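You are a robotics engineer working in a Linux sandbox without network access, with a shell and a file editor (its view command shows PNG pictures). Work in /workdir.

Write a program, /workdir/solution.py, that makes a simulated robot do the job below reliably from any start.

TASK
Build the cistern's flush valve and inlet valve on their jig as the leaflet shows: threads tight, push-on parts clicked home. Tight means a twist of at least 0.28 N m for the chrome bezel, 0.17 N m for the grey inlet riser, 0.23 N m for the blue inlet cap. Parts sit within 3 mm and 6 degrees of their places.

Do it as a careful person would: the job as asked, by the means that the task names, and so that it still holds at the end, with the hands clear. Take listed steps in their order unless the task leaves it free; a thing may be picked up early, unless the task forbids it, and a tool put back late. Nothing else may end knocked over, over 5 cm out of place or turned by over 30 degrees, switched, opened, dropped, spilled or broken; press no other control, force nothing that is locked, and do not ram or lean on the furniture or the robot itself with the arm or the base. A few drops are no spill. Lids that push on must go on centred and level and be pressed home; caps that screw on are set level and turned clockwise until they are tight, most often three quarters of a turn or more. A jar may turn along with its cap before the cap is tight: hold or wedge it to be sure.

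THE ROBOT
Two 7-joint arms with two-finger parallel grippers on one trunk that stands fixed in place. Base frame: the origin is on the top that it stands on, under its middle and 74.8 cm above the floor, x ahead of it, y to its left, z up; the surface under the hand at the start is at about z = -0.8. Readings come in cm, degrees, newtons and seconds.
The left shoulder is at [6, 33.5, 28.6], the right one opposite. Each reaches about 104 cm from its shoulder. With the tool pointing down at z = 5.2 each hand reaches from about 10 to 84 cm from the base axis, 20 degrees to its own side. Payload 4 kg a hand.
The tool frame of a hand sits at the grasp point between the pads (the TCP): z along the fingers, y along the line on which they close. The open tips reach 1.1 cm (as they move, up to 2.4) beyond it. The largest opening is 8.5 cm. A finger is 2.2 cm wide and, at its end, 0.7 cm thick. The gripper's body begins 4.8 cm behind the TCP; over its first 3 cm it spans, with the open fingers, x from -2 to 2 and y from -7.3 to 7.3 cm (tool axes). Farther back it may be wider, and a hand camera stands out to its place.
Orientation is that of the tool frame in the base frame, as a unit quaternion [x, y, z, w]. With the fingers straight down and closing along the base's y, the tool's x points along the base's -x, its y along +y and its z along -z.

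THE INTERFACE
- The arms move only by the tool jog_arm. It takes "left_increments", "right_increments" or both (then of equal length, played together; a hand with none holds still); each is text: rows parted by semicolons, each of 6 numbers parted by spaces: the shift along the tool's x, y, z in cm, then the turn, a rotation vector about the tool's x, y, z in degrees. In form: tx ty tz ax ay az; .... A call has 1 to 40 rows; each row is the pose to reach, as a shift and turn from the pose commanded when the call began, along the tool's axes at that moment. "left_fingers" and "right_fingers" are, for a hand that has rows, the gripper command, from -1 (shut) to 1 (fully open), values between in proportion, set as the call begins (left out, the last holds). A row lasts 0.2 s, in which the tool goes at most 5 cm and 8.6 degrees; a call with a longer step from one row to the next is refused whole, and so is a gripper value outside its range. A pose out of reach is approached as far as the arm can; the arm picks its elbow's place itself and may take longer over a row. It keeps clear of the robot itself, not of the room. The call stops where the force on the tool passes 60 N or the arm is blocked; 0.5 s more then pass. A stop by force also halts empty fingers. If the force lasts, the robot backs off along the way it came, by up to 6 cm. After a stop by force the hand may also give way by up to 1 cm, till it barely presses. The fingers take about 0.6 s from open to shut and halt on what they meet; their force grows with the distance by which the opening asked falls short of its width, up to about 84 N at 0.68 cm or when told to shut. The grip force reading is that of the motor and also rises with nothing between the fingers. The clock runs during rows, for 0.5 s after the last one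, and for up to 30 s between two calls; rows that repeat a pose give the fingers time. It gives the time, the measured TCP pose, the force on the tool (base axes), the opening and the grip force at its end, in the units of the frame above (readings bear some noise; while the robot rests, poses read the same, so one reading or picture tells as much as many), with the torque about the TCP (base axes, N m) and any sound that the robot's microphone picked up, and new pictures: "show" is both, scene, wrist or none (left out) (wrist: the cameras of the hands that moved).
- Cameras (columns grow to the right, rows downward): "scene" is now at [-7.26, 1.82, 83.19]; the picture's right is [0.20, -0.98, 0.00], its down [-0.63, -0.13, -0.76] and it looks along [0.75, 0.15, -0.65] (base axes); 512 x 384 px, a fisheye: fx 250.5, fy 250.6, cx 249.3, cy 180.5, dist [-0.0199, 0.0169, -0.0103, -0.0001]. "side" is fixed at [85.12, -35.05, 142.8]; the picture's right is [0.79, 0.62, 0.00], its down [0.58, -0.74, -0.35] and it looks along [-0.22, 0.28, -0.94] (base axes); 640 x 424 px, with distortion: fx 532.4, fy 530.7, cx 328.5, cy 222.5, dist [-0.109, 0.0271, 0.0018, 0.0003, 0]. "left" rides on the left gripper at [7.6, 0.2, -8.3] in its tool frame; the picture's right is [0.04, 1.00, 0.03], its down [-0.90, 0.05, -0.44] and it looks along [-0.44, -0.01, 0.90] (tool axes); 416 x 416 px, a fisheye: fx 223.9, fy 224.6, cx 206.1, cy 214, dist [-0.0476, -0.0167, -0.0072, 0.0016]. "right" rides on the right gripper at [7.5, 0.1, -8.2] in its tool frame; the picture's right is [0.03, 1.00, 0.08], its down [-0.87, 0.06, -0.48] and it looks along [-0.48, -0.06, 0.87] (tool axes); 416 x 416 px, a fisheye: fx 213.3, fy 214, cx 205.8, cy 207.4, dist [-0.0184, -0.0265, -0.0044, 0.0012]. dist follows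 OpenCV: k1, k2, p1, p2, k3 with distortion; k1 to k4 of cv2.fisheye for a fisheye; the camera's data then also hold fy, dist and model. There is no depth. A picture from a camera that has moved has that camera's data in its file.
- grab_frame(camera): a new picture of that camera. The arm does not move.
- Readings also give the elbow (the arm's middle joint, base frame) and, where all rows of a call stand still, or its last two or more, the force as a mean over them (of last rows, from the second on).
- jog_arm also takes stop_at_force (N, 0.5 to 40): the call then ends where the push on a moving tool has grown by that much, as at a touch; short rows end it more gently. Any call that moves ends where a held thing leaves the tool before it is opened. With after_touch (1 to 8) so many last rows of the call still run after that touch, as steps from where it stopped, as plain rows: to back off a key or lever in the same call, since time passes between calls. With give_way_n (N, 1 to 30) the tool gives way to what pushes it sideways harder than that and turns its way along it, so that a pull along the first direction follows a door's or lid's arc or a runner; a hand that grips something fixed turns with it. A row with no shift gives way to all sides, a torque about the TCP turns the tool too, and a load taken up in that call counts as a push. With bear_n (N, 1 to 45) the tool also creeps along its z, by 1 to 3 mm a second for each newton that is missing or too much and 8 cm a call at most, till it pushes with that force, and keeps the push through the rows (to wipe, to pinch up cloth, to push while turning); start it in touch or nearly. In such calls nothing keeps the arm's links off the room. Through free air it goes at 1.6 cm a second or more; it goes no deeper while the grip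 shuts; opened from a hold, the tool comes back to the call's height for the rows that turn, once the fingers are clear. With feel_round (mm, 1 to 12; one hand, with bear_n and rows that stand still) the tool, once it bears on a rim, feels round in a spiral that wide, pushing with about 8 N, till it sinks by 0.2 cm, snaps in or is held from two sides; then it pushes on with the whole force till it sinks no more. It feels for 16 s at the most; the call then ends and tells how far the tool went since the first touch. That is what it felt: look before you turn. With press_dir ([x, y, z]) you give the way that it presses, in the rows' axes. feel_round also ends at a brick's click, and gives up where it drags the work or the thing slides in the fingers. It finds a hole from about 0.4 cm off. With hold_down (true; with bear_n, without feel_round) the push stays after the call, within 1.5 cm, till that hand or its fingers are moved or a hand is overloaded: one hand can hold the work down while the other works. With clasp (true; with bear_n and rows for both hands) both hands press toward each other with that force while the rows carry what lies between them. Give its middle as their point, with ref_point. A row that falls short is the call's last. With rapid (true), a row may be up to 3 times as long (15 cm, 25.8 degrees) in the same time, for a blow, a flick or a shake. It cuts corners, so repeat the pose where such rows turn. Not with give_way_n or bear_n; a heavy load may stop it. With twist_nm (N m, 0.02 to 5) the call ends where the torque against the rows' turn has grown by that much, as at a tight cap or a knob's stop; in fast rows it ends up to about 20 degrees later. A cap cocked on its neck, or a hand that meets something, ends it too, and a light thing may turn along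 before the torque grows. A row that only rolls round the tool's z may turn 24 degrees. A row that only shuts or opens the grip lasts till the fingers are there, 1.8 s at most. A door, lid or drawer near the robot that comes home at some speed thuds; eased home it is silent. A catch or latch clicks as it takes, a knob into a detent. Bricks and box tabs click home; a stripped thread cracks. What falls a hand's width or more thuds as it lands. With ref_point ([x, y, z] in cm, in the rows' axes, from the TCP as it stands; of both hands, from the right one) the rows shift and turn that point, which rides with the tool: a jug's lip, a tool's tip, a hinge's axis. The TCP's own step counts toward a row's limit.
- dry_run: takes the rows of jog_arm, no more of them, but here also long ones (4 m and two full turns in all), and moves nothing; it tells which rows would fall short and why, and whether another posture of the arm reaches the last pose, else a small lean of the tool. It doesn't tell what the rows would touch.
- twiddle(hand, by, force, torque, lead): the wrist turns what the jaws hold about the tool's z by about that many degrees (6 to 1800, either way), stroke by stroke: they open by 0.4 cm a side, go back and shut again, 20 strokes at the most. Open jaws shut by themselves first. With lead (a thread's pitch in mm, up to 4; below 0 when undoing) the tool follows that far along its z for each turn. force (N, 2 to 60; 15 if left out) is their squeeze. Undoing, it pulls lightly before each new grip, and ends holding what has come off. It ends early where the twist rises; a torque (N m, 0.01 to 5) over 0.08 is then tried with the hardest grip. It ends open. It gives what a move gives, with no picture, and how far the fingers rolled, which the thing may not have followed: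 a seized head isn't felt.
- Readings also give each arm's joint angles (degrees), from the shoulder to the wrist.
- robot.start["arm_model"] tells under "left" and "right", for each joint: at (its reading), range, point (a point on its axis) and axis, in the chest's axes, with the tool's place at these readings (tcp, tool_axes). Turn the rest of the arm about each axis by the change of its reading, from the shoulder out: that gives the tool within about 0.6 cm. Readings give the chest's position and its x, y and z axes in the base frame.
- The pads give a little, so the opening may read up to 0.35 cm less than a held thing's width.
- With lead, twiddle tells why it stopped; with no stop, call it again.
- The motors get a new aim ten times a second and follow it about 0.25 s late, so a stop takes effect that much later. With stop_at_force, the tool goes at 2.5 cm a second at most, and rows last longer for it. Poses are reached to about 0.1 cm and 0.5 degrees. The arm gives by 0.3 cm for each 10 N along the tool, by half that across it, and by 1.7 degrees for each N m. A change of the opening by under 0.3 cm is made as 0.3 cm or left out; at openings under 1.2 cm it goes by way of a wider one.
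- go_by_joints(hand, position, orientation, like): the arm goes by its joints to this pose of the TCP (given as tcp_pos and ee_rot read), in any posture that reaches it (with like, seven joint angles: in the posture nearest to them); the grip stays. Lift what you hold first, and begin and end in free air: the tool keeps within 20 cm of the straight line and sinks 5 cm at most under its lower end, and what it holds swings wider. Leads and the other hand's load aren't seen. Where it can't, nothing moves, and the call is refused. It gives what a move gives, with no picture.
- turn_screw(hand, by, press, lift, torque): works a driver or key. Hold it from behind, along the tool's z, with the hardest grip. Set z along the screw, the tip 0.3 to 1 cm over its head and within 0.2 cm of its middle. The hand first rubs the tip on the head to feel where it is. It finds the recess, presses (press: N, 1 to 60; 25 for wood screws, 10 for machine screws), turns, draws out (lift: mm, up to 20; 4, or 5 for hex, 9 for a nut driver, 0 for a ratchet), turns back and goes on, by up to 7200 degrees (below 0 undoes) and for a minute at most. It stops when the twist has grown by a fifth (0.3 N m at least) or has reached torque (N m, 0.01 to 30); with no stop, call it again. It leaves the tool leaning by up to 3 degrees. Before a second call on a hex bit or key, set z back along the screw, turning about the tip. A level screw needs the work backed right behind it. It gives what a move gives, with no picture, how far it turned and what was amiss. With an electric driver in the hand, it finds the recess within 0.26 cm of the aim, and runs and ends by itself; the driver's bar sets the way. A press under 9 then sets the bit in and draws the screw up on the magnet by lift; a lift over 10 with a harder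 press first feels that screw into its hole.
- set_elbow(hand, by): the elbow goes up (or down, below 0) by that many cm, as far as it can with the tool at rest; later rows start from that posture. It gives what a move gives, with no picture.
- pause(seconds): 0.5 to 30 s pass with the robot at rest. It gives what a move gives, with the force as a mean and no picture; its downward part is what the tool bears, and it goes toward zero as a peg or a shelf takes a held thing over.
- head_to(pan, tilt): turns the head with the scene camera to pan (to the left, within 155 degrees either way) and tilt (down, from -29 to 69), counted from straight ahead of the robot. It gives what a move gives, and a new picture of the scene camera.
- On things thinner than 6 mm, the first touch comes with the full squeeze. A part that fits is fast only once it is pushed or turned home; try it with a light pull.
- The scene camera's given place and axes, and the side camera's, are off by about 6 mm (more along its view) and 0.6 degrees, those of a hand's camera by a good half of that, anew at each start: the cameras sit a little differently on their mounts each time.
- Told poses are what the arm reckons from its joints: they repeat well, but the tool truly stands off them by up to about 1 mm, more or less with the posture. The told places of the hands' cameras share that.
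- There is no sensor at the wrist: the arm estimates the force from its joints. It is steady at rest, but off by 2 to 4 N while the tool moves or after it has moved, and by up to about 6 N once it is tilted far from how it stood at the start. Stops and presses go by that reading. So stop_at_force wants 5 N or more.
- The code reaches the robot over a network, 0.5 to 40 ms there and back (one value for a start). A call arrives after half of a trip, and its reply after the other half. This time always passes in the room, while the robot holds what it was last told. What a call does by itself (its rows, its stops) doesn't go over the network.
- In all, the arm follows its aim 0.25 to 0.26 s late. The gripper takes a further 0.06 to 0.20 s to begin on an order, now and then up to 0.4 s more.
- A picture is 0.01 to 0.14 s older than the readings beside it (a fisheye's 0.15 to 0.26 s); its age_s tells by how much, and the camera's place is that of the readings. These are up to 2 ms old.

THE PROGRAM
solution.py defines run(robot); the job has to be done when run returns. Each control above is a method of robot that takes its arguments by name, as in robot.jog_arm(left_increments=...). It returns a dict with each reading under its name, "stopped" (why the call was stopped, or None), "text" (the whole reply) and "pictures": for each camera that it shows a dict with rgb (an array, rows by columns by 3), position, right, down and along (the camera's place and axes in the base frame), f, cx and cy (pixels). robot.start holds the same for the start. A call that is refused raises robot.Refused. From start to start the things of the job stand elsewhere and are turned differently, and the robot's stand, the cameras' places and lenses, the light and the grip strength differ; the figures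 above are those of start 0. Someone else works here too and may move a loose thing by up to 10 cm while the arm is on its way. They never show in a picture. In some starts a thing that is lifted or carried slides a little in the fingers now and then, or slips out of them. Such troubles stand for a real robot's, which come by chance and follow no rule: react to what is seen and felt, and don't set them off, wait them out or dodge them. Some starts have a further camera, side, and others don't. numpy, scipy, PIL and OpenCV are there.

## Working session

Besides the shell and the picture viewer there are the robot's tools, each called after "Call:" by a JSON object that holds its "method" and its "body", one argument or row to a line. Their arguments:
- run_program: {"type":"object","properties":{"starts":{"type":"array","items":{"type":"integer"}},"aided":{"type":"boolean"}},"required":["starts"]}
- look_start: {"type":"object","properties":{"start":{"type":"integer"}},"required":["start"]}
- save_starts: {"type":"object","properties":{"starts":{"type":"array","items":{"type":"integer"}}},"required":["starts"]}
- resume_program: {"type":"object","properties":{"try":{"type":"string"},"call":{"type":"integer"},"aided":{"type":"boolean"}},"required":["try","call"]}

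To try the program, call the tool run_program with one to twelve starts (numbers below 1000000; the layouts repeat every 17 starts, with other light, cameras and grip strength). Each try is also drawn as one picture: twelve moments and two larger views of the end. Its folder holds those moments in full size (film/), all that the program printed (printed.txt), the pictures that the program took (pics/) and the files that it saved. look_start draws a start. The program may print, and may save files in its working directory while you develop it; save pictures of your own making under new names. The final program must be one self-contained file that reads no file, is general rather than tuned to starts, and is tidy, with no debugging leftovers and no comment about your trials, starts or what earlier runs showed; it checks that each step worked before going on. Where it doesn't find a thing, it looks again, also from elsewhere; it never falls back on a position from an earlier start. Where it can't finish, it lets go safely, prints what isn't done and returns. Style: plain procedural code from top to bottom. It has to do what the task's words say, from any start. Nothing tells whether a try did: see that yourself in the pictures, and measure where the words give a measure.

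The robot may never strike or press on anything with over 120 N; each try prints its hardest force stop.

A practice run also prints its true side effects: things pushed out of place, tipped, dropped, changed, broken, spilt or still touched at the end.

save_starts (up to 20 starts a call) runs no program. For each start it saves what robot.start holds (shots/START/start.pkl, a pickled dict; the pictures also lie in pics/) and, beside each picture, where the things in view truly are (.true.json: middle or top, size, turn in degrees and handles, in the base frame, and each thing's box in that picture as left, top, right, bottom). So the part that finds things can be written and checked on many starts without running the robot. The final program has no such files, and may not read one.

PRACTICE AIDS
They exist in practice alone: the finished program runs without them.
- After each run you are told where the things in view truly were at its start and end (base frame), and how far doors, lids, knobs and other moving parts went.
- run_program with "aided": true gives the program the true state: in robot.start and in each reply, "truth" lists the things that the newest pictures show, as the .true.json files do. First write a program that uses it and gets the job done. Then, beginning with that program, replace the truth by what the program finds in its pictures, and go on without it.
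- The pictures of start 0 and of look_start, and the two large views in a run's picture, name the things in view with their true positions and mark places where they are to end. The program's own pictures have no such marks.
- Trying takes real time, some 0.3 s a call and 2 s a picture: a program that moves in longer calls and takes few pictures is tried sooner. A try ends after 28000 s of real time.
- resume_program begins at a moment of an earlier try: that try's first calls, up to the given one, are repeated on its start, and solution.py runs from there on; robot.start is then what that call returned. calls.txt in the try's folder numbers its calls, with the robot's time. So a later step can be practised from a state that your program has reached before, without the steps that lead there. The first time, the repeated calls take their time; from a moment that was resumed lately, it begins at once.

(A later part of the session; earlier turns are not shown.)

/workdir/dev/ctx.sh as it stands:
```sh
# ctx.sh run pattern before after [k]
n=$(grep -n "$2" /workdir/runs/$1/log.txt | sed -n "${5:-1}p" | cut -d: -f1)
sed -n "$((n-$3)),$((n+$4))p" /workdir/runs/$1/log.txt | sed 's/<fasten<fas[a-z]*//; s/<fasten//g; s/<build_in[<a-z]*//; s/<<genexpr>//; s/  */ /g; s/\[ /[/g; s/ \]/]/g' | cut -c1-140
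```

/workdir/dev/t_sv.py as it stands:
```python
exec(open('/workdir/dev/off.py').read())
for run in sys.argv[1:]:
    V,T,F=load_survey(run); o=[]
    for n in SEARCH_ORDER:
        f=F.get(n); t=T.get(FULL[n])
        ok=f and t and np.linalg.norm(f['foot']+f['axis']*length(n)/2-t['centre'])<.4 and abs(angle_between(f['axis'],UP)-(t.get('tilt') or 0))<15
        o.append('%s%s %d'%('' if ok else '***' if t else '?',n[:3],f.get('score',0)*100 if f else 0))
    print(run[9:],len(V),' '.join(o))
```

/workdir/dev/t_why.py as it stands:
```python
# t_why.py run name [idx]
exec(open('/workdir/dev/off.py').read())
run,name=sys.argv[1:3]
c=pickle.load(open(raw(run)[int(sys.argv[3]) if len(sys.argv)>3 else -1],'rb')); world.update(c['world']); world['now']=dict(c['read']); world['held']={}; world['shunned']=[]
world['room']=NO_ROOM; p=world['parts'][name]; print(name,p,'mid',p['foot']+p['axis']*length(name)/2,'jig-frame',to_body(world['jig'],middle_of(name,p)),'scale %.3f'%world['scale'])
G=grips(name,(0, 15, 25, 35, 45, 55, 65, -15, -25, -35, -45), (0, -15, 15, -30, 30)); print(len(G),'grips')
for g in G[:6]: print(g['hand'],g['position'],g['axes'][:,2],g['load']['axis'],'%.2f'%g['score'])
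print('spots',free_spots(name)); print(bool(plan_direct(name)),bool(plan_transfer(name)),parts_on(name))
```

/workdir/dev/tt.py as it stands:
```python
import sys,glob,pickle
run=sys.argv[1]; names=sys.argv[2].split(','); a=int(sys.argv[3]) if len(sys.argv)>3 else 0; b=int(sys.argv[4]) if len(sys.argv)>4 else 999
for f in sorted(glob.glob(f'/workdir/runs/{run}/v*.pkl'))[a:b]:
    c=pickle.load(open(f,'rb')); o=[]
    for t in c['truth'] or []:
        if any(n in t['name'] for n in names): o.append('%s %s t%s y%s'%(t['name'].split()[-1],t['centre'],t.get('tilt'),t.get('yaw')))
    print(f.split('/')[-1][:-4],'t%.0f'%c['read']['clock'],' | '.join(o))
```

Call:
{"method": "run_program", "body": {
  "starts": [187,188,189,191,192,193,194,197,199,200,201,202],
  "aided": true
}}

```text
start 187: the program ran to its end; ended at 1315 s after 748 calls; force stops 0; side effects: none; picture: runs/033_start187/film.png
truly, at the start (base frame, cm): black base gasket middle [36.0, -11.6, -0.5]; red flush seal middle [46.4, 11.6, -0.5]; white overflow tube middle [37.0, 3.8, 4.2], turned -126.0 degrees; blue float middle [20.7, -8.1, 0.9], turned 81.0 degrees; green centre button middle [60.3, 13.0, 1.6], turned 159.0 degrees; black float cup middle [69.4, 12.6, 1.1], turned -52.0 degrees; yellow inlet filter middle [62.4, -7.0, 0.8], turned 159.0 degrees; orange diaphragm middle [76.2, -6.3, -0.4], turned 134.0 degrees; grey valve seat middle [47.5, -6.6, 1.3], turned -80.0 degrees; white valve tower middle [15.6, 8.8, 2.0], turned 21.0 degrees; chrome bezel middle [96.5, 20.6, 0.2], turned 35.0 degrees; teal ring button middle [52.8, -14.4, -0.1], turned -126.0 degrees; grey inlet riser middle [79.1, 17.9, 7.5], turned 4.0 degrees; blue inlet cap middle [77.9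, 4.1, 0.8], turned 86.0 degrees; leaflet middle [59.6, 33.1, 12.4], turned 10.0 degrees
truly, at the end (base frame, cm): black base gasket middle [53.4, 5.6, 2.8]; red flush seal middle [53.4, 5.6, 4.5]; white overflow tube middle [53.4, 5.6, 8.4], turned -116.0 degrees; green centre button middle [60.3, 13.0, 1.6], turned 159.0 degrees; black float cup middle [69.4, 12.6, 1.1], turned -52.0 degrees; yellow inlet filter middle [62.4, -7.0, 0.8], turned 159.0 degrees; orange diaphragm middle [76.2, -6.3, -0.4], turned 134.0 degrees; grey valve seat middle [53.5, 5.6, 2.6], turned -70.0 degrees; white valve tower middle [53.5, 5.6, 9.8], turned -61.0 degrees; chrome bezel middle [53.5, 5.6, 15.3], turned 62.0 degrees; teal ring button middle [53.5, 5.6, 16.6], turned -116.0 degrees; grey inlet riser middle [79.1, 17.9, 7.5], turned 4.0 degrees; blue inlet cap middle [77.9, 4.1, 0.8], turned 86.0 degrees
At the button: no hand can get at the button.
At the button: no hand can get at the button.
At the button: no hand can get at the button.
At the button: no hand can get at the button.
At the button: no hand can get at the button.
At the button: no hand can get at the button.
At the button: no hand can get at the button.
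At the button: no hand can get at the button.
Stopped: no way was found to deal with the button. Not done: button, riser, cup, filter, diaphragm, cap.

start 188: the program ran to its end; ended at 1866 s after 1384 calls; force stops 0; side effects: none; picture: runs/033_start188/film.png
truly, at the start (base frame, cm): black base gasket middle [38.3, -13.7, -0.4]; red flush seal middle [16.2, 26.5, -0.4]; white overflow tube middle [21.9, 10.9, 4.1], turned -35.0 degrees; blue float middle [30.4, 25.8, 0.9], turned -93.0 degrees; green centre button middle [43.8, 1.0, 1.5], turned 151.0 degrees; black float cup middle [17.2, -6.6, 1.1], turned 90.0 degrees; yellow inlet filter middle [26.2, -32.0, 0.7], turned 76.0 degrees; orange diaphragm middle [25.0, -20.6, -0.4], turned 47.0 degrees; grey valve seat middle [45.3, 28.1, 1.3], turned -49.0 degrees; white valve tower middle [28.5, 41.2, 1.9], turned -47.0 degrees; chrome bezel middle [45.4, 39.2, 0.2], turned 86.0 degrees; teal ring button middle [32.1, -22.1, -0.1], turned 90.0 degrees; grey inlet riser middle [42.4, -27.4, 7.2], turned -86.0 degrees; blue inlet cap middle [13.8, -18.6, 0.7], turned 144.0 degrees; leaflet middle [60.0, -12.4, 12.9], turned -90.0 degrees
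truly, at the end (base frame, cm): black base gasket middle [30.2, -1.6, 2.7]; red flush seal middle [30.2, -1.9, 4.3]; white overflow tube middle [30.3, -1.7, 8.1], turned -51.0 degrees; blue float middle [30.3, -1.7, 6.8], turned -69.0 degrees; green centre button middle [30.4, -1.7, 15.2], turned 155.0 degrees; black float cup middle [30.8, -10.5, 8.9], turned 32.0 degrees; yellow inlet filter middle [30.9, -10.5, 13.3], turned 85.0 degrees; orange diaphragm middle [30.8, -10.5, 14.7], turned 55.0 degrees; grey valve seat middle [30.3, -1.7, 2.5], turned -154.0 degrees; white valve tower middle [30.3, -1.7, 9.4], turned 12.0 degrees; chrome bezel middle [30.3, -1.7, 14.7], turned -178.0 degrees; teal ring button middle [30.3, -1.7, 15.9], turned 94.0 degrees; grey inlet riser middle [30.8, -10.6, 7.2], turned -151.0 degrees; blue inlet cap middle [30.8, -10.6, 14.0], turned -133.0 degrees
At the tube: it does not go in.
At the cup: the fingers do not hold the cup.

start 189: the program ran to its end; ended at 1685 s after 1197 calls; force stops 0; side effects: none; picture: runs/033_start189/film.png
truly, at the start (base frame, cm): black base gasket middle [56.8, 12.3, -0.2]; red flush seal middle [72.2, 18.2, -0.2]; white overflow tube middle [40.6, -8.2, 4.6], turned -113.0 degrees; blue float middle [76.2, -16.0, 1.2], turned 132.0 degrees; green centre button middle [45.6, 0.4, 2.7], turned -165.0 degrees; black float cup middle [57.4, -11.6, 1.4], turned -170.0 degrees; yellow inlet filter middle [35.8, 3.3, 1.0], turned -97.0 degrees; orange diaphragm middle [30.3, -3.1, -0.1], turned 90.0 degrees; grey valve seat middle [45.8, 13.9, 1.6], turned 9.0 degrees; white valve tower middle [73.0, 27.0, 2.3], turned 148.0 degrees; chrome bezel middle [85.0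, -3.2, 0.5], turned -59.0 degrees; teal ring button middle [34.4, 22.4, 0.2], turned -13.0 degrees; grey inlet riser middle [27.4, -13.5, 7.9], turned -176.0 degrees; blue inlet cap middle [18.1, 20.4, 1.0], turned -69.0 degrees; leaflet middle [42.8, -30.9, 12.7], turned -176.0 degrees
truly, at the end (base frame, cm): black base gasket middle [53.0, -1.3, 3.2]; red flush seal middle [53.2, -1.3, 4.9]; white overflow tube middle [53.2, -1.3, 8.9], turned -92.0 degrees; blue float middle [53.1, -1.3, 7.5], turned -79.0 degrees; green centre button middle [53.2, -1.2, 16.4], turned 176.0 degrees; black float cup middle [43.7, -1.9, 9.7], turned -95.0 degrees; yellow inlet filter middle [43.7, -2.0, 14.4], turned -100.0 degrees; orange diaphragm middle [43.8, -2.0, 15.8], turned 83.0 degrees; grey valve seat middle [53.1, -1.3, 2.9], turned -12.0 degrees; white valve tower middle [53.2, -1.2, 10.2], turned -41.0 degrees; chrome bezel middle [53.2, -1.2, 15.9], turned -145.0 degrees; teal ring button middle [53.2, -1.2, 17.2], turned -28.0 degrees; grey inlet riser middle [43.7, -1.9, 8.0], turned -172.0 degrees; blue inlet cap middle [43.7, -1.9, 15.1], turned -4.0 degrees

start 191: the program ran to its end; ended at 1518 s after 1096 calls; force stops 0; side effects: none; picture: runs/033_start191/film.png
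truly, at the start (base frame, cm): black base gasket middle [41.1, -25.6, 0.1]; red flush seal middle [55.8, -18.9, 0.1]; white overflow tube middle [47.7, -24.5, 4.8], turned 7.0 degrees; blue float middle [66.6, 3.0, 1.5], turned -180.0 degrees; green centre button middle [58.4, -8.3, 2.2], turned -15.0 degrees; black float cup middle [23.8, -1.4, 1.7], turned -108.0 degrees; yellow inlet filter middle [30.4, -7.2, 1.3], turned -89.0 degrees; orange diaphragm middle [20.0, -28.6, 0.1], turned 151.0 degrees; grey valve seat middle [69.1, -11.4, 1.9], turned 135.0 degrees; white valve tower middle [48.0, -1.0, 2.6], turned 73.0 degrees; chrome bezel middle [88.3, -21.1, 0.8], turned 37.0 degrees; teal ring button middle [33.8, 3.2, 0.4], turned -177.0 degrees; grey inlet riser middle [19.0, -16.7, 8.2], turned 167.0 degrees; blue inlet cap middle [16.1, -5.4, 1.3], turned 72.0 degrees; leaflet middle [45.0, -41.4, 12.6], turned 168.0 degrees
truly, at the end (base frame, cm): black base gasket middle [47.1, -12.2, 3.5]; red flush seal middle [47.2, -12.3, 5.2]; white overflow tube middle [47.2, -12.3, 9.1], turned 27.0 degrees; blue float middle [47.2, -12.3, 7.7], turned 166.0 degrees; green centre button middle [47.2, -12.3, 16.7], turned -50.0 degrees; black float cup middle [38.1, -10.3, 10.0], turned -69.0 degrees; yellow inlet filter middle [38.0, -10.2, 14.6], turned -154.0 degrees; orange diaphragm middle [38.0, -10.2, 16.1], turned 115.0 degrees; grey valve seat middle [47.2, -12.3, 3.2], turned -171.0 degrees; white valve tower middle [47.2, -12.3, 10.5], turned 80.0 degrees; chrome bezel middle [47.2, -12.3, 16.2], turned -45.0 degrees; teal ring button middle [47.2, -12.3, 17.5], turned 164.0 degrees; grey inlet riser middle [38.0, -10.2, 8.2], turned 75.0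 degrees; blue inlet cap middle [38.0, -10.2, 15.4], turned -133.0 degrees

start 192: the program ran to its end; ended at 1706 s after 1277 calls; force stops 0; side effects: none; picture: runs/033_start192/film.png
truly, at the start (base frame, cm): black base gasket middle [66.5, 0.9, -0.1]; red flush seal middle [54.0, -24.7, -0.1]; white overflow tube middle [71.5, -18.0, 4.6], turned -35.0 degrees; blue float middle [84.0, -4.0, 1.2], turned -142.0 degrees; green centre button middle [34.0, -19.8, 1.9], turned 64.0 degrees; black float cup middle [18.6, -0.5, 1.4], turned 173.0 degrees; yellow inlet filter middle [19.8, 5.4, 1.1], turned 122.0 degrees; orange diaphragm middle [4.5, -9.6, -0.1], turned 178.0 degrees; grey valve seat middle [81.6, -14.4, 1.6], turned -111.0 degrees; white valve tower middle [55.1, 4.8, 2.3], turned 108.0 degrees; chrome bezel middle [62.1, -16.5, 0.6], turned -64.0 degrees; teal ring button middle [44.6, 2.2, 0.2], turned 173.0 degrees; grey inlet riser middle [21.5, -19.1, 7.9], turned 169.0 degrees; blue inlet cap middle [34.2, -0.6, 1.1], turned 37.0 degrees; leaflet middle [43.1, -39.6, 13.8], turned 174.0 degrees
truly, at the end (base frame, cm): black base gasket middle [49.4, -13.6, 3.2]; red flush seal middle [49.6, -13.7, 4.9]; white overflow tube middle [49.5, -13.7, 8.8], turned -56.0 degrees; blue float middle [49.5, -13.6, 7.4], turned -48.0 degrees; green centre button middle [49.4, -13.6, 16.2], turned 142.0 degrees; black float cup middle [40.2, -11.9, 9.7], turned -125.0 degrees; yellow inlet filter middle [40.3, -11.9, 14.2], turned 53.0 degrees; orange diaphragm middle [40.3, -11.9, 15.7], turned 102.0 degrees; grey valve seat middle [49.4, -13.7, 2.9], turned -113.0 degrees; white valve tower middle [49.4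, -13.7, 10.2], turned 146.0 degrees; chrome bezel middle [49.4, -13.7, 15.8], turned 159.0 degrees; teal ring button middle [49.4, -13.7, 17.0], turned 164.0 degrees; grey inlet riser middle [40.3, -11.9, 7.9], turned 139.0 degrees; blue inlet cap middle [40.3, -11.9, 14.9], turned 108.0 degrees
At the seat: the seat is not where it was.
At the bezel: it is not tight yet.
At the bezel: it is not tight yet.
At the bezel: it is not tight yet.
At the bezel: it is not tight yet.

start 193: the program ran to its end; ended at 1742 s after 1260 calls; force stops 0; side effects: none; picture: runs/033_start193/film.png
truly, at the start (base frame, cm): black base gasket middle [30.5, -24.6, 0.1]; red flush seal middle [48.7, -15.7, 0.1]; white overflow tube middle [39.6, 29.1, 4.9], turned 25.0 degrees; blue float middle [31.8, 36.6, 1.5], turned 28.0 degrees; green centre button middle [34.2, 21.3, 0.7], turned -76.0 degrees; black float cup middle [34.5, 3.6, 1.7], turned 63.0 degrees; yellow inlet filter middle [57.6, -39.3, 1.3], turned 114.0 degrees; orange diaphragm middle [16.3, 13.9, 0.1], turned 20.0 degrees; grey valve seat middle [25.3, -15.8, 1.9], turned -73.0 degrees; white valve tower middle [12.3, -7.7, 2.6], turned 125.0 degrees; chrome bezel middle [61.2, -29.2, 0.8], turned -149.0 degrees; teal ring button middle [20.7, 23.8, 0.4], turned 45.0 degrees; grey inlet riser middle [52.6, -28.8, 8.3], turned -75.0 degrees; blue inlet cap middle [44.4, -33.6, 1.3], turned -70.0 degrees; leaflet middle [62.6, -1.8, 12.5], turned -67.0 degrees
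truly, at the end (base frame, cm): black base gasket middle [35.6, -5.8, 3.5]; red flush seal middle [35.7, -6.0, 5.2]; white overflow tube middle [35.6, -6.0, 9.2], turned -25.0 degrees; blue float middle [35.7, -5.9, 7.8], turned -43.0 degrees; green centre button middle [35.7, -6.0, 16.8], turned 151.0 degrees; black float cup middle [38.1, -15.1, 10.1], turned -31.0 degrees; yellow inlet filter middle [38.1, -15.1, 14.7], turned -159.0 degrees; orange diaphragm middle [38.1, -15.2, 16.2], turned -65.0 degrees; grey valve seat middle [35.6, -5.9, 3.2], turned -70.0 degrees; white valve tower middle [35.6, -5.9, 10.6], turned -97.0 degrees; chrome bezel middle [35.6, -5.9, 16.3], turned -164.0 degrees; teal ring button middle [35.6, -5.9, 17.6], turned 10.0 degrees; grey inlet riser middle [38.1, -15.1, 8.3], turned 134.0 degrees; blue inlet cap middle [38.1, -15.1, 15.5], turned -142.0 degrees
At the tower: the tower lies otherwise than it seemed.
At the bezel: the bezel slipped out of the fingers.

start 194: the program ran to its end; ended at 2097 s after 1419 calls; force stops 0; side effects: none; picture: runs/033_start194/film.png
truly, at the start (base frame, cm): black base gasket middle [37.8, -21.1, 0.1]; red flush seal middle [58.4, 14.9, 0.1]; white overflow tube middle [23.6, -7.3, 4.7], turned -5.0 degrees; blue float middle [28.3, 28.3, 1.4], turned -5.0 degrees; green centre button middle [61.5, -0.2, 2.1], turned 109.0 degrees; black float cup middle [59.5, -10.0, 1.6], turned 84.0 degrees; yellow inlet filter middle [78.7, 25.9, 1.3], turned 1.0 degrees; orange diaphragm middle [82.4, -3.7, 0.1], turned 27.0 degrees; grey valve seat middle [42.6, 5.8, 1.8], turned 150.0 degrees; white valve tower middle [26.9, 6.5, 2.5], turned 168.0 degrees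; chrome bezel middle [9.3, -11.0, 0.8], turned 171.0 degrees; teal ring button middle [72.5, -2.1, 0.4], turned -124.0 degrees; grey inlet riser middle [76.5, 19.9, 7.9], turned 5.0 degrees; blue inlet cap middle [88.2, 34.1, 1.3], turned -154.0 degrees; leaflet middle [53.7, 35.6, 12.5], turned 5.0 degrees
truly, at the end (base frame, cm): black base gasket middle [50.9, 7.2, 3.3]; red flush seal middle [50.9, 7.4, 5.0]; white overflow tube middle [51.0, 7.3, 8.8], turned 30.0 degrees; blue float middle [51.0, 7.3, 7.4], turned 48.0 degrees; green centre button middle [51.1, 7.3, 16.1], turned 176.0 degrees; black float cup middle [60.1, 8.1, 9.6], turned 94.0 degrees; yellow inlet filter middle [60.0, 8.1, 14.1], turned 92.0 degrees; orange diaphragm middle [60.0, 8.1, 15.5], turned -114.0 degrees; grey valve seat middle [51.0, 7.3, 3.1], turned -169.0 degrees; white valve tower middle [51.0, 7.3, 10.1], turned 1.0 degrees; chrome bezel middle [51.0, 7.3, 15.6], turned -124.0 degrees; teal ring button middle [51.0, 7.3, 16.8], turned -52.0 degrees; grey inlet riser middle [60.0, 8.1, 7.9], turned 141.0 degrees; blue inlet cap middle [60.0, 8.1, 14.8], turned 129.0 degrees
At the bezel: the bezel is not where it was.
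At the filter: the filter slipped out of the fingers.
At the filter: the fingers do not hold the filter.
At the cap: the cap slipped out of the fingers.

start 197: the program ran to its end; ended at 2270 s after 1538 calls; force stops 0; side effects: none; picture: runs/033_start197/film.png
truly, at the start (base frame, cm): black base gasket middle [50.8, 13.3, 0.1]; red flush seal middle [74.4, -24.2, 0.1]; white overflow tube middle [73.2, -2.1, 4.6], turned -117.0 degrees; blue float middle [95.6, -5.5, 1.4], turned -162.0 degrees; green centre button middle [76.2, 20.8, 2.0], turned 68.0 degrees; black float cup middle [49.0, -15.0, 1.6], turned -62.0 degrees; yellow inlet filter middle [24.7, -19.3, 1.3], turned -84.0 degrees; orange diaphragm middle [45.4, 5.4, 0.1], turned -67.0 degrees; grey valve seat middle [32.7, 8.4, 1.8], turned 22.0 degrees; white valve tower middle [82.1, -4.6, 2.4], turned -52.0 degrees; chrome bezel middle [16.7, -26.0, 0.7], turned -96.0 degrees; teal ring button middle [61.0, -8.0, 0.4], turned 43.0 degrees; grey inlet riser middle [24.1, -13.8, 7.7], turned 180.0 degrees; blue inlet cap middle [36.6, -10.9, 1.3], turned 44.0 degrees; leaflet middle [46.2, -31.3, 13.6], turned 180.0 degrees
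truly, at the end (base frame, cm): black base gasket middle [50.5, -3.4, 3.2]; red flush seal middle [50.5, -3.4, 4.8]; white overflow tube middle [50.6, -3.5, 8.6], turned -139.0 degrees; blue float middle [50.5, -3.5, 7.3], turned 71.0 degrees; green centre button middle [50.6, -3.4, 15.7], turned -138.0 degrees; black float cup middle [41.8, -3.4, 9.4], turned 17.0 degrees; yellow inlet filter middle [21.7, 12.2, 1.3], turned -149.0 degrees; orange diaphragm middle [21.7, 12.2, 2.7], turned -83.0 degrees; grey valve seat middle [50.6, -3.5, 3.0], turned -8.0 degrees; white valve tower middle [50.6, -3.4, 9.9], turned -41.0 degrees; chrome bezel middle [50.6, -3.4, 15.2], turned 24.0 degrees; teal ring button middle [50.6, -3.4, 16.4], turned 134.0 degrees; grey inlet riser middle [41.7, -3.4, 7.7], turned 173.0 degrees; blue inlet cap middle [36.6, -10.9, 1.3], turned 44.0 degrees
At the diaphragm: it does not go in.
At the diaphragm: the fingers do not hold the diaphragm.
At the diaphragm: the diaphragm lies otherwise than it seemed.
At the diaphragm: the fingers do not hold the diaphragm.
At the diaphragm: the fingers do not hold the diaphragm.
At the diaphragm: the fingers do not hold the diaphragm.
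At the diaphragm: the fingers do not hold the diaphragm.
At the diaphragm: the fingers do not hold the diaphragm.
Stopped: no way was found to deal with the diaphragm. Not done: diaphragm, cap.

start 199: the program ran to its end; ended at 1868 s after 1280 calls; force stops 0; side effects: cw base ring was dropped, not set down; picture: runs/033_start199/film.png
truly, at the start (base frame, cm): black base gasket middle [71.4, 30.7, -0.2]; red flush seal middle [98.7, 22.9, -0.2]; white overflow tube middle [52.6, 13.3, 4.3], turned -113.0 degrees; blue float middle [39.0, 9.7, 1.1], turned -65.0 degrees; green centre button middle [68.3, 4.4, 1.8], turned 21.0 degrees; black float cup middle [24.7, 4.1, 1.3], turned 148.0 degrees; yellow inlet filter middle [25.3, -3.4, 1.0], turned -122.0 degrees; orange diaphragm middle [19.5, 23.0, -0.2], turned -111.0 degrees; grey valve seat middle [59.4, 23.3, 1.5], turned -134.0 degrees; white valve tower middle [81.3, 16.2, 2.1], turned -134.0 degrees; chrome bezel middle [53.9, -4.0, 0.4], turned -52.0 degrees; teal ring button middle [84.2, 30.7, 0.1], turned -66.0 degrees; grey inlet riser middle [28.4, -10.4, 7.5], turned -167.0 degrees; blue inlet cap middle [51.3, 25.6, 1.0], turned 60.0 degrees; leaflet middle [60.4, -21.7, 12.4], turned -166.0 degrees
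truly, at the end (base frame, cm): black base gasket middle [47.9, 8.1, 1.8]; red flush seal middle [51.9, 5.7, 4.6]; white overflow tube middle [51.8, 5.6, 8.3], turned -54.0 degrees; blue float middle [51.9, 5.6, 7.0], turned -114.0 degrees; green centre button middle [51.9, 5.7, 15.5], turned 68.0 degrees; black float cup middle [43.2, 3.6, 9.2], turned 132.0 degrees; yellow inlet filter middle [43.2, 3.7, 13.6], turned -68.0 degrees; orange diaphragm middle [43.1, 3.7, 15.0], turned -148.0 degrees; grey valve seat middle [51.9, 5.6, 2.7], turned 131.0 degrees; white valve tower middle [51.9, 5.6, 9.7], turned 97.0 degrees; chrome bezel middle [51.9, 5.6, 15.1], turned 27.0 degrees; teal ring button middle [51.9, 5.6, 16.2], turned 78.0 degrees; grey inlet riser middle [43.2, 3.7, 7.5], turned -5.0 degrees; blue inlet cap middle [43.2, 3.7, 14.3], turned 68.0 degrees
At the gasket: it does not sit as it should.
At the gasket: the gasket is not to be seen.
At the gasket: the gasket is not to be seen.
At the seal: the fingers do not hold the seal.

start 200: the program ran to its end; ended at 1814 s after 1219 calls; force stops 0; side effects: none; picture: runs/033_start200/film.png
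truly, at the start (base frame, cm): black base gasket middle [57.3, 7.9, 0.0]; red flush seal middle [48.1, 0.0, 0.0]; white overflow tube middle [55.0, -21.7, 4.6], turned -41.0 degrees; blue float middle [2.2, -10.8, 1.3], turned 167.0 degrees; green centre button middle [65.9, 9.9, 2.0], turned 75.0 degrees; black float cup middle [68.6, -35.4, 1.5], turned 172.0 degrees; yellow inlet filter middle [14.8, -9.2, 0.5], turned 173.0 degrees; orange diaphragm middle [28.3, -1.8, 0.1], turned 136.0 degrees; grey valve seat middle [33.7, -22.8, 1.7], turned -102.0 degrees; white valve tower middle [44.3, -21.2, 2.4], turned 161.0 degrees; chrome bezel middle [82.6, -23.4, 0.7], turned -37.0 degrees; teal ring button middle [16.0, -4.7, 0.3], turned -73.0 degrees; grey inlet riser middle [18.8, -18.2, 7.8], turned 170.0 degrees; blue inlet cap middle [21.4, -13.7, 1.2], turned 122.0 degrees; leaflet middle [41.3, -40.9, 13.0], turned 168.0 degrees
truly, at the end (base frame, cm): black base gasket middle [46.6, -12.4, 3.2]; red flush seal middle [46.6, -12.4, 4.9]; white overflow tube middle [46.6, -12.3, 8.6], turned -3.0 degrees; blue float middle [46.6, -12.3, 7.3], turned 82.0 degrees; green centre button middle [46.5, -12.4, 15.8], turned 66.0 degrees; black float cup middle [37.8, -10.8, 9.5], turned 88.0 degrees; yellow inlet filter middle [37.7, -10.9, 13.9], turned 86.0 degrees; orange diaphragm middle [37.7, -10.9, 15.3], turned 169.0 degrees; grey valve seat middle [46.6, -12.4, 3.0], turned -27.0 degrees; white valve tower middle [46.5, -12.4, 10.0], turned -136.0 degrees; chrome bezel middle [46.5, -12.4, 15.4], turned 9.0 degrees; teal ring button middle [46.5, -12.4, 16.6], turned 7.0 degrees; grey inlet riser middle [37.8, -10.8, 7.8], turned -7.0 degrees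; blue inlet cap middle [37.8, -10.8, 14.6], turned 85.0 degrees

start 201: the program ran to its end; ended at 1809 s after 1263 calls; force stops 0; side effects: none; picture: runs/033_start201/film.png
truly, at the start (base frame, cm): black base gasket middle [34.3, -23.6, -0.4]; red flush seal middle [43.2, 2.9, -0.4]; white overflow tube middle [18.8, -6.7, 4.4], turned 127.0 degrees; blue float middle [10.4, -4.7, 1.0], turned 142.0 degrees; green centre button middle [37.3, -0.9, 1.7], turned -136.0 degrees; black float cup middle [45.6, -16.8, 1.2], turned -84.0 degrees; yellow inlet filter middle [55.0, -26.8, 0.9], turned -84.0 degrees; orange diaphragm middle [53.1, -19.3, -0.3], turned 73.0 degrees; grey valve seat middle [38.9, -15.1, 1.4], turned 115.0 degrees; white valve tower middle [19.5, 19.3, 2.1], turned -179.0 degrees; chrome bezel middle [17.9, 0.5, 0.3], turned -16.0 degrees; teal ring button middle [60.2, -15.9, 0.0], turned -101.0 degrees; grey inlet riser middle [72.4, -4.0, 7.7], turned -14.0 degrees; blue inlet cap middle [67.8, -17.0, 0.9], turned -9.0 degrees; leaflet middle [62.6, 17.8, 11.6], turned -18.0 degrees
truly, at the end (base frame, cm): black base gasket middle [44.1, -7.5, 3.0]; red flush seal middle [44.2, -7.7, 4.7]; white overflow tube middle [44.2, -7.5, 8.6], turned -143.0 degrees; blue float middle [44.2, -7.4, 7.2], turned -128.0 degrees; green centre button middle [44.2, -7.5, 16.1], turned 156.0 degrees; black float cup middle [53.2, -9.8, 9.5], turned -29.0 degrees; yellow inlet filter middle [53.2, -9.9, 14.0], turned -79.0 degrees; orange diaphragm middle [53.2, -9.9, 15.5], turned 47.0 degrees; grey valve seat middle [44.2, -7.6, 2.7], turned 70.0 degrees; white valve tower middle [44.2, -7.5, 10.0], turned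 -149.0 degrees; chrome bezel middle [44.2, -7.5, 15.6], turned -145.0 degrees; teal ring button middle [44.2, -7.5, 16.8], turned -31.0 degrees; grey inlet riser middle [53.2, -9.9, 7.7], turned 16.0 degrees; blue inlet cap middle [53.2, -9.9, 14.8], turned -143.0 degrees
At the tube: the tube slipped out of the fingers.
At the float: the float is not where it was.

start 202: the program ran to its end; ended at 1995 s after 1379 calls; force stops 0; side effects: none; picture: runs/033_start202/film.png
truly, at the start (base frame, cm): black base gasket middle [68.0, 9.5, -0.1]; red flush seal middle [29.8, 6.9, -0.1]; white overflow tube middle [61.4, -2.0, 4.6], turned -5.0 degrees; blue float middle [32.7, -16.0, 1.3], turned -7.0 degrees; green centre button middle [65.5, 8.9, 2.7], turned 129.0 degrees; black float cup middle [50.1, 4.4, 1.5], turned -84.0 degrees; yellow inlet filter middle [36.4, -1.5, 1.9], turned 162.0 degrees; orange diaphragm middle [64.1, -7.6, -0.1], turned 95.0 degrees; grey valve seat middle [35.3, 12.5, 1.7], turned -119.0 degrees; white valve tower middle [85.4, 6.2, 2.4], turned 75.0 degrees; chrome bezel middle [51.3, -13.0, 0.6], turned -88.0 degrees; teal ring button middle [16.1, 3.7, 0.2], turned -108.0 degrees; grey inlet riser middle [20.7, -14.6, 8.0], turned 178.0 degrees; blue inlet cap middle [14.4, -24.2, 1.1], turned -25.0 degrees; leaflet middle [43.4, -31.3, 12.1], turned 180.0 degrees
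truly, at the end (base frame, cm): black base gasket middle [47.4, -5.0, 3.3]; red flush seal middle [47.4, -4.9, 4.9]; white overflow tube middle [47.4, -4.9, 8.9], turned -5.0 degrees; blue float middle [47.3, -4.9, 7.5], turned 14.0 degrees; green centre button middle [47.6, -4.9, 16.4], turned 88.0 degrees; black float cup middle [38.1, -4.6, 9.8], turned -173.0 degrees; yellow inlet filter middle [38.1, -4.7, 14.4], turned 39.0 degrees; orange diaphragm middle [38.1, -4.6, 15.8], turned 76.0 degrees; grey valve seat middle [47.4, -4.9, 3.0], turned -119.0 degrees; white valve tower middle [47.5, -4.9, 10.3], turned 148.0 degrees; chrome bezel middle [47.5, -4.9, 15.9], turned -17.0 degrees; teal ring button middle [47.5, -4.9, 17.2], turned -133.0 degrees; grey inlet riser middle [38.1, -4.6, 8.0], turned 57.0 degrees; blue inlet cap middle [38.1, -4.6, 15.1], turned 170.0 degrees
At the filter: the filter is not where it was.
```

```bash
cd /workdir/dev; export OMP_NUM_THREADS=1 OPENBLAS_NUM_THREADS=1; ls ../runs/033_start187 | grep "ring\|button" | head -8 | tr '\n' ' '; python3 t_why.py 033_start187 button $(ls ../runs/033_start187 | grep "goover-ring" | cut -c2-4 | sed 's/^0*//'); python3 t_sv.py 033_start187; python3 tt.py 033_start187 button 0 22 | grep button | sed -n '1p;$p'; echo; sh ctx.sh 033_start199 "PRINT At the gasket" 52 0 | grep -v "wait<\|go_joints" | cut -c1-125
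```

```text
v056_pick-ring.pkl v057_pick-ring.pkl v058_putin-ring.pkl v059_putin-ring.pkl v060_goover-ring.pkl v061_closeups-button.pkl v062_closeups-button.pkl v063_closeups-button.pkl button {'foot': array([60.27, 12.9 ,  3.99]), 'axis': array([ 0.,  0., -1.]), 'score': np.float64(0.5934272656323186)} mid [60.27 12.9   1.56] jig-frame [3.   7.08 1.52] scale 0.972
118 grips
left [60.27 12.9   1.74] [ 0.  0. -1.] [0. 0. 1.] 4.80
left [60.27 13.32  1.94] [-0.   -0.26 -0.97] [0.26 0.   0.97] 4.73
left [60.27 13.32  1.94] [-0.   -0.26 -0.97] [-0.26 -0.    0.97] 4.73
left [60.27 12.9   1.74] [ 0.  0. -1.] [0. 0. 1.] 4.69
left [60.19 13.32  1.94] [ 0.04 -0.25 -0.97] [-0.26 -0.    0.97] 4.66
left [60.19 13.32  1.94] [ 0.04 -0.25 -0.97] [0.26 0.   0.97] 4.65
spots [array([ 26.  , -10.  ,   0.13]), array([31.  , 25.  ,  0.13]), array([47.  , 16.  ,  0.13])]
False False []
187 18 sea 83 rin 87 flo 80 cap 84 but 59 cup 79 sea 70 tub 73 tow 74 ris 56 dia 74 fil 54 gas 62 bez 55
v000_overview- t27 button [60.3, 13.0, 1.6] t180 y159.0 | button [52.8, -14.4, -0.1] t0 y-126.0
v021_putin-gasket t249 button [60.3, 13.0, 1.6] t180 y159.0 | button [52.8, -14.4, -0.1] t0 y-126.0

 set_fingers<pick t202 l [75.77 22.02 20.83] F [1. -1.1 1.6] Tz0.01 w 3.55 0.0 e[2 -3 -2] 
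 sight gasket [-0. 0.01 0.04] [0. 0. 1.] score 0.89
 TRUTH gasket [71.4, 30.7, -0.2] tilt None yaw None 0.1 h0.14 err [0.03 -0.03 -0.11]
 glide<pick t207 l [71.45 30.66 3.42] F [1.5 -1.3 0.5] Tz-0.07 w 1.28 0.1 e[2 -1 3] 
 glide<lower<pick t208 l [71.44 30.69 1.84] F [-0.7 -2. 2.3] Tz0.11 w 1.25 0.2 e[1 2 11] 
 creep<pick t209 l [71.44 30.68 1.83] F [-2.1 -1.9 5.3] Tz0.10 w 1.25 0.1 e[1 1 25] 
 glide<pick t210 l [71.44 30.69 1.83] F [-1.3 -1.8 4.1] Tz0.10 w 1.25 0.0 e[1 2 14] 
 set_fingers<pick t216 l [71.42 30.68 1.83] F [0.4 -1.9 0.5] Tz0.08 w 3.04 0.0 e[-1 1 14] 
 load gasket [0. 0. 2.45] moved [-0.01 0. 0.] [0. 0. 0.] score 1.00
 TRUTH gasket [71.4, 30.7, -0.2] tilt None yaw None 0.2 h0.14 err [0.02 -0.02 -0.09]
 pick t218 l [71.39 30.67 5.33] F [0.8 -0.6 1.1] Tz-0.25 w 3.04 0.0 e[-4 0 -2] 
 load gasket [0. 0. 2.45] moved [0. 0. 0.] [0. 0. 0.] score 1.00
 TRUTH gasket [51.9, 5.6, 5.4] tilt None yaw None 5.9 h6.12 err [-0.03 0.07 -0.22]
 home gasket [-0.02 -0.07 0.] score 0.49
 glide<insert<put_in t225 l [51.84 5.54 5.7] d[-0.03 -0.11 0.73] F [1.8 -0.7 3.1] Tz0.06 w 3.04 0.1 e[-2 -4 -2] 
 glide<insert<put_in t226 l [51.86 5.65 5.7] d[-0.01 -0. 0.73] F [1.9 -0.2 2.8] Tz0.07 w 3.04 0.1 e[4 4 -2] 
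 creep<insert t227 l [51.87 5.64 5.61] d[-0. -0.01 0.64] F [1.1 0. 1.9] Tz0.04 w 3.04 0.0 e[5 3 4] 
 creep<insert t228 l [51.79 5.6 5.34] d[-0.08 -0.05 0.37] F [0.4 -0.1 1.] Tz0.09 w 3.04 0.0 e[-3 -1 -8] 
 creep<insert t228 l [51.83 5.59 5.32] d[-0.04 -0.06 0.35] F [1.3 -0.1 2.9] Tz0.10 w 3.04 0.0 e[1 -2 5] 
 creep<insert t229 l [51.83 5.59 5.32] d[-0.04 -0.06 0.35] F [0.3 0.5 5.7] Tz0.08 w 3.04 0.0 e[1 -2 20] 
 back_off<put_in t230 l [51.8 5.61 5.38] d[-0.07 -0.04 0.41] F [0.7 -0.4 1.5] Tz0.04 w 3.04 0.1 e[-2 0 -9] 
 set_fingers<release<put_in t235 l [51.8 5.58 5.5] F [0.9 0.1 0.5] Tz-0.02 w 1.25 0.1 e[0 -3 12] 
 release<put_in t236 l [51.77 5.63 9.99] F [0.8 -0.5 0.4] Tz-0.09 w 1.25 0.0 e[-3 2 11] 
 set_fingers<put_in<build_i t238 l [51.79 5.62 9.97] F [0.9 -0.5 0.4] Tz-0.09 w 8.51 0.0 e[-1 1 9] 
 at_home gasket NO
 TRUTH gasket [49.4, 1.8, 9.3] tilt None yaw None 10.4 h10.29 
PRINT At the gasket: it does not sit as it should.
```

```bash
cd /workdir/dev && wc -l p*.py && cat p0_head.py p0b_shapes.py
```

```text
   81 p0_head.py
   46 p0b_shapes.py
   66 p1_arm.py
  299 p2_motion.py
  243 p3_see.py
  239 p4_room.py
  248 p5_parts.py
  226 p6_plan.py
  177 p7_handle.py
  227 p8_mount.py
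  158 p9_run.py
   12 pr.py
 2022 total
"""Builds the cistern's flush valve and inlet valve on their jig.

Lengths are in cm, angles in degrees, forces in N, all in the robot's base frame.
"""
import itertools

import cv2
import numpy as np
from scipy import ndimage
from scipy.spatial.transform import Rotation

HANDS = ("left", "right")
UP = np.array([0.0, 0.0, 1.0])

# What the program knows at the moment: robot, last readings, cameras, bench, jig, parts.
world = {}


class Trouble(Exception):
    """A step did not work."""


# ---------------------------------------------------------------- geometry

def unit(v):
    return v / (np.linalg.norm(v, axis=-1, keepdims=True) + 1e-12)


def wrap(angle):
    return (angle + 180.0) % 360.0 - 180.0


def about(axis, angle):
    """Rotation matrix, or a stack of them, about the axis 'x', 'y' or 'z'."""
    vector = np.eye(3)["xyz".index(axis)]
    return Rotation.from_rotvec(np.multiply.outer(angle, vector), degrees=True).as_matrix()


def turned(vector):
    return Rotation.from_rotvec(vector, degrees=True).as_matrix()


def turn_of(matrix):
    return Rotation.from_matrix(matrix).as_rotvec(degrees=True)


def angle_between(a, b):
    return np.degrees(np.arctan2(np.linalg.norm(np.cross(a, b)), np.dot(a, b)))


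def swing(a, b):
    """The smallest rotation that takes direction a to direction b."""
    pivot = np.cross(a, b)
    if np.linalg.norm(pivot) < 1e-9:
        pivot = np.cross(a, [0.6, 0.8, 0.0])
    return turned(unit(pivot) * angle_between(a, b))


def bearing(v):
    return np.degrees(np.arctan2(v[1], v[0]))


def level(angle):
    """The level direction with this bearing."""
    return np.array([np.cos(np.radians(angle)), np.sin(np.radians(angle)), 0.0])


def tool_axes(heading, lean=0.0):
    """Fingers down, the camera's side toward heading; a lean tips the fingers toward it."""
    return about("z", heading) @ np.diag([1.0, -1.0, -1.0]) @ about("y", lean)


def tip_reach(width):
    """How far the finger tips reach beyond the TCP at this opening."""
    return 2.45 - 5.715 * (1.0 - np.sqrt(1.0 - ((width / 2 - 0.55) / 5.715) ** 2))


def other(hand):
    return "left" if hand == "right" else "right"


# ---------------------------------------------------------------- the things' shapes

# Each part as a stack of rings from its foot up: (low, high, inner radius, outer radius).
# All things share one size factor, which is measured on the jig.
RINGS = {
    "gasket": [(0, 0.7, 2.2, 2.87)],
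    "seat": [(0, 3.0, 1.0, 1.75), (3.0, 3.8, 1.0, 2.9), (3.8, 4.4, 2.08, 2.4)],
    "seal": [(0, 0.7, 1.05, 1.97)],
    "tube": [(0, 1.6, 0.65, 0.95), (1.6, 1.9, 0.65, 1.7), (1.9, 10.4, 0.65, 0.95)],
    "float": [(0, 0.15, 1.08, 1.9), (0.15, 3.42, 1.08, 2.05), (3.42, 3.6, 1.08, 1.9)],
    "tower": [(0, 10.0, 2.5, 2.9), (10.0, 10.6, 1.05, 2.9), (10.6, 11.6, 1.05, 1.8)],
    "bezel": [(0, 1.0, 1.85, 2.33), (1.0, 1.3, 0.42, 2.33), (1.3, 1.6, 0.42, 2.7), (1.6, 2.2, 2.38, 2.7)],
    "ring": [(0, 1.5, 1.07, 2.22)],
    "button": [(0, 2.5, 0, 0.32), (2.5, 4.8, 0, 0.97), (4.8, 5.0, 0, 0.82)],
    "riser": [(0, 1.2, 0.7, 1.0), (1.2, 2.2, 0.7, 1.55), (2.2, 5.7, 0.7, 1.0), (5.7, 6.35, 0.7, 1.55),
              (6.35, 13.2, 0.7, 1.0)],
    "cup": [(0, 0.15, 1.2, 2.37), (0.15, 3.8, 1.2, 2.55), (3.8, 4.0, 1.2, 2.37)],
    "filter": [(0, 1.8, 0, 0.62), (1.8, 2.7, 0, 0.98), (2.7, 3.3, 0, 0.26)],
    "diaphragm": [(0, 0.8, 0.34, 0.96)],
    "cap": [(0, 2.8, 1.1, 1.67), (2.8, 3.08, 0, 1.67), (3.08, 3.3, 0, 1.53)],
}

# The jig in its own frame: x from the flush boss to the inlet boss, y toward the leaflet.
# Rings are (x, y, low, high, inner, outer), boxes (x, y, low, high, half length, half width).
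FLUSH_X, INLET_X = -4.5, 5.0
JIG = {"rings": [(FLUSH_X, 0, 0.8, 3.33, 1.85, 2.98), (FLUSH_X, 0, 3.33, 3.77, 1.85, 2.07),
                 (INLET_X, 0, 0.8, 3.33, 1.13, 1.87)],
       "boxes": [(0, 0, 0, 0.8, 9.0, 4.9)]}
RACK = {"rings": [], "boxes": [(0, 0, 0, 3.25, 6.35, 2.3), (0, 0, 0, 0.2, 8.7, 1.1)]}
SHEET = {"rings": [], "boxes": [(0, 15.2, -0.3, 0, 21.0, 15.2)]}
# The fully open fingers' pads as the camera sees them, along the tool's y, z and x.
PADS = {"rings": [], "boxes": [(side * 4.64, -0.87, -1.1, 1.07, 0.29, 1.71) for side in (-1, 1)]}


def shape(name):
    return np.array(RINGS[name], float) * world["scale"]


def length(name):
    return shape(name)[-1, 1]


def body_of(name):
    return {"rings": [(0, 0) + ring for ring in RINGS[name]], "boxes": []}
```

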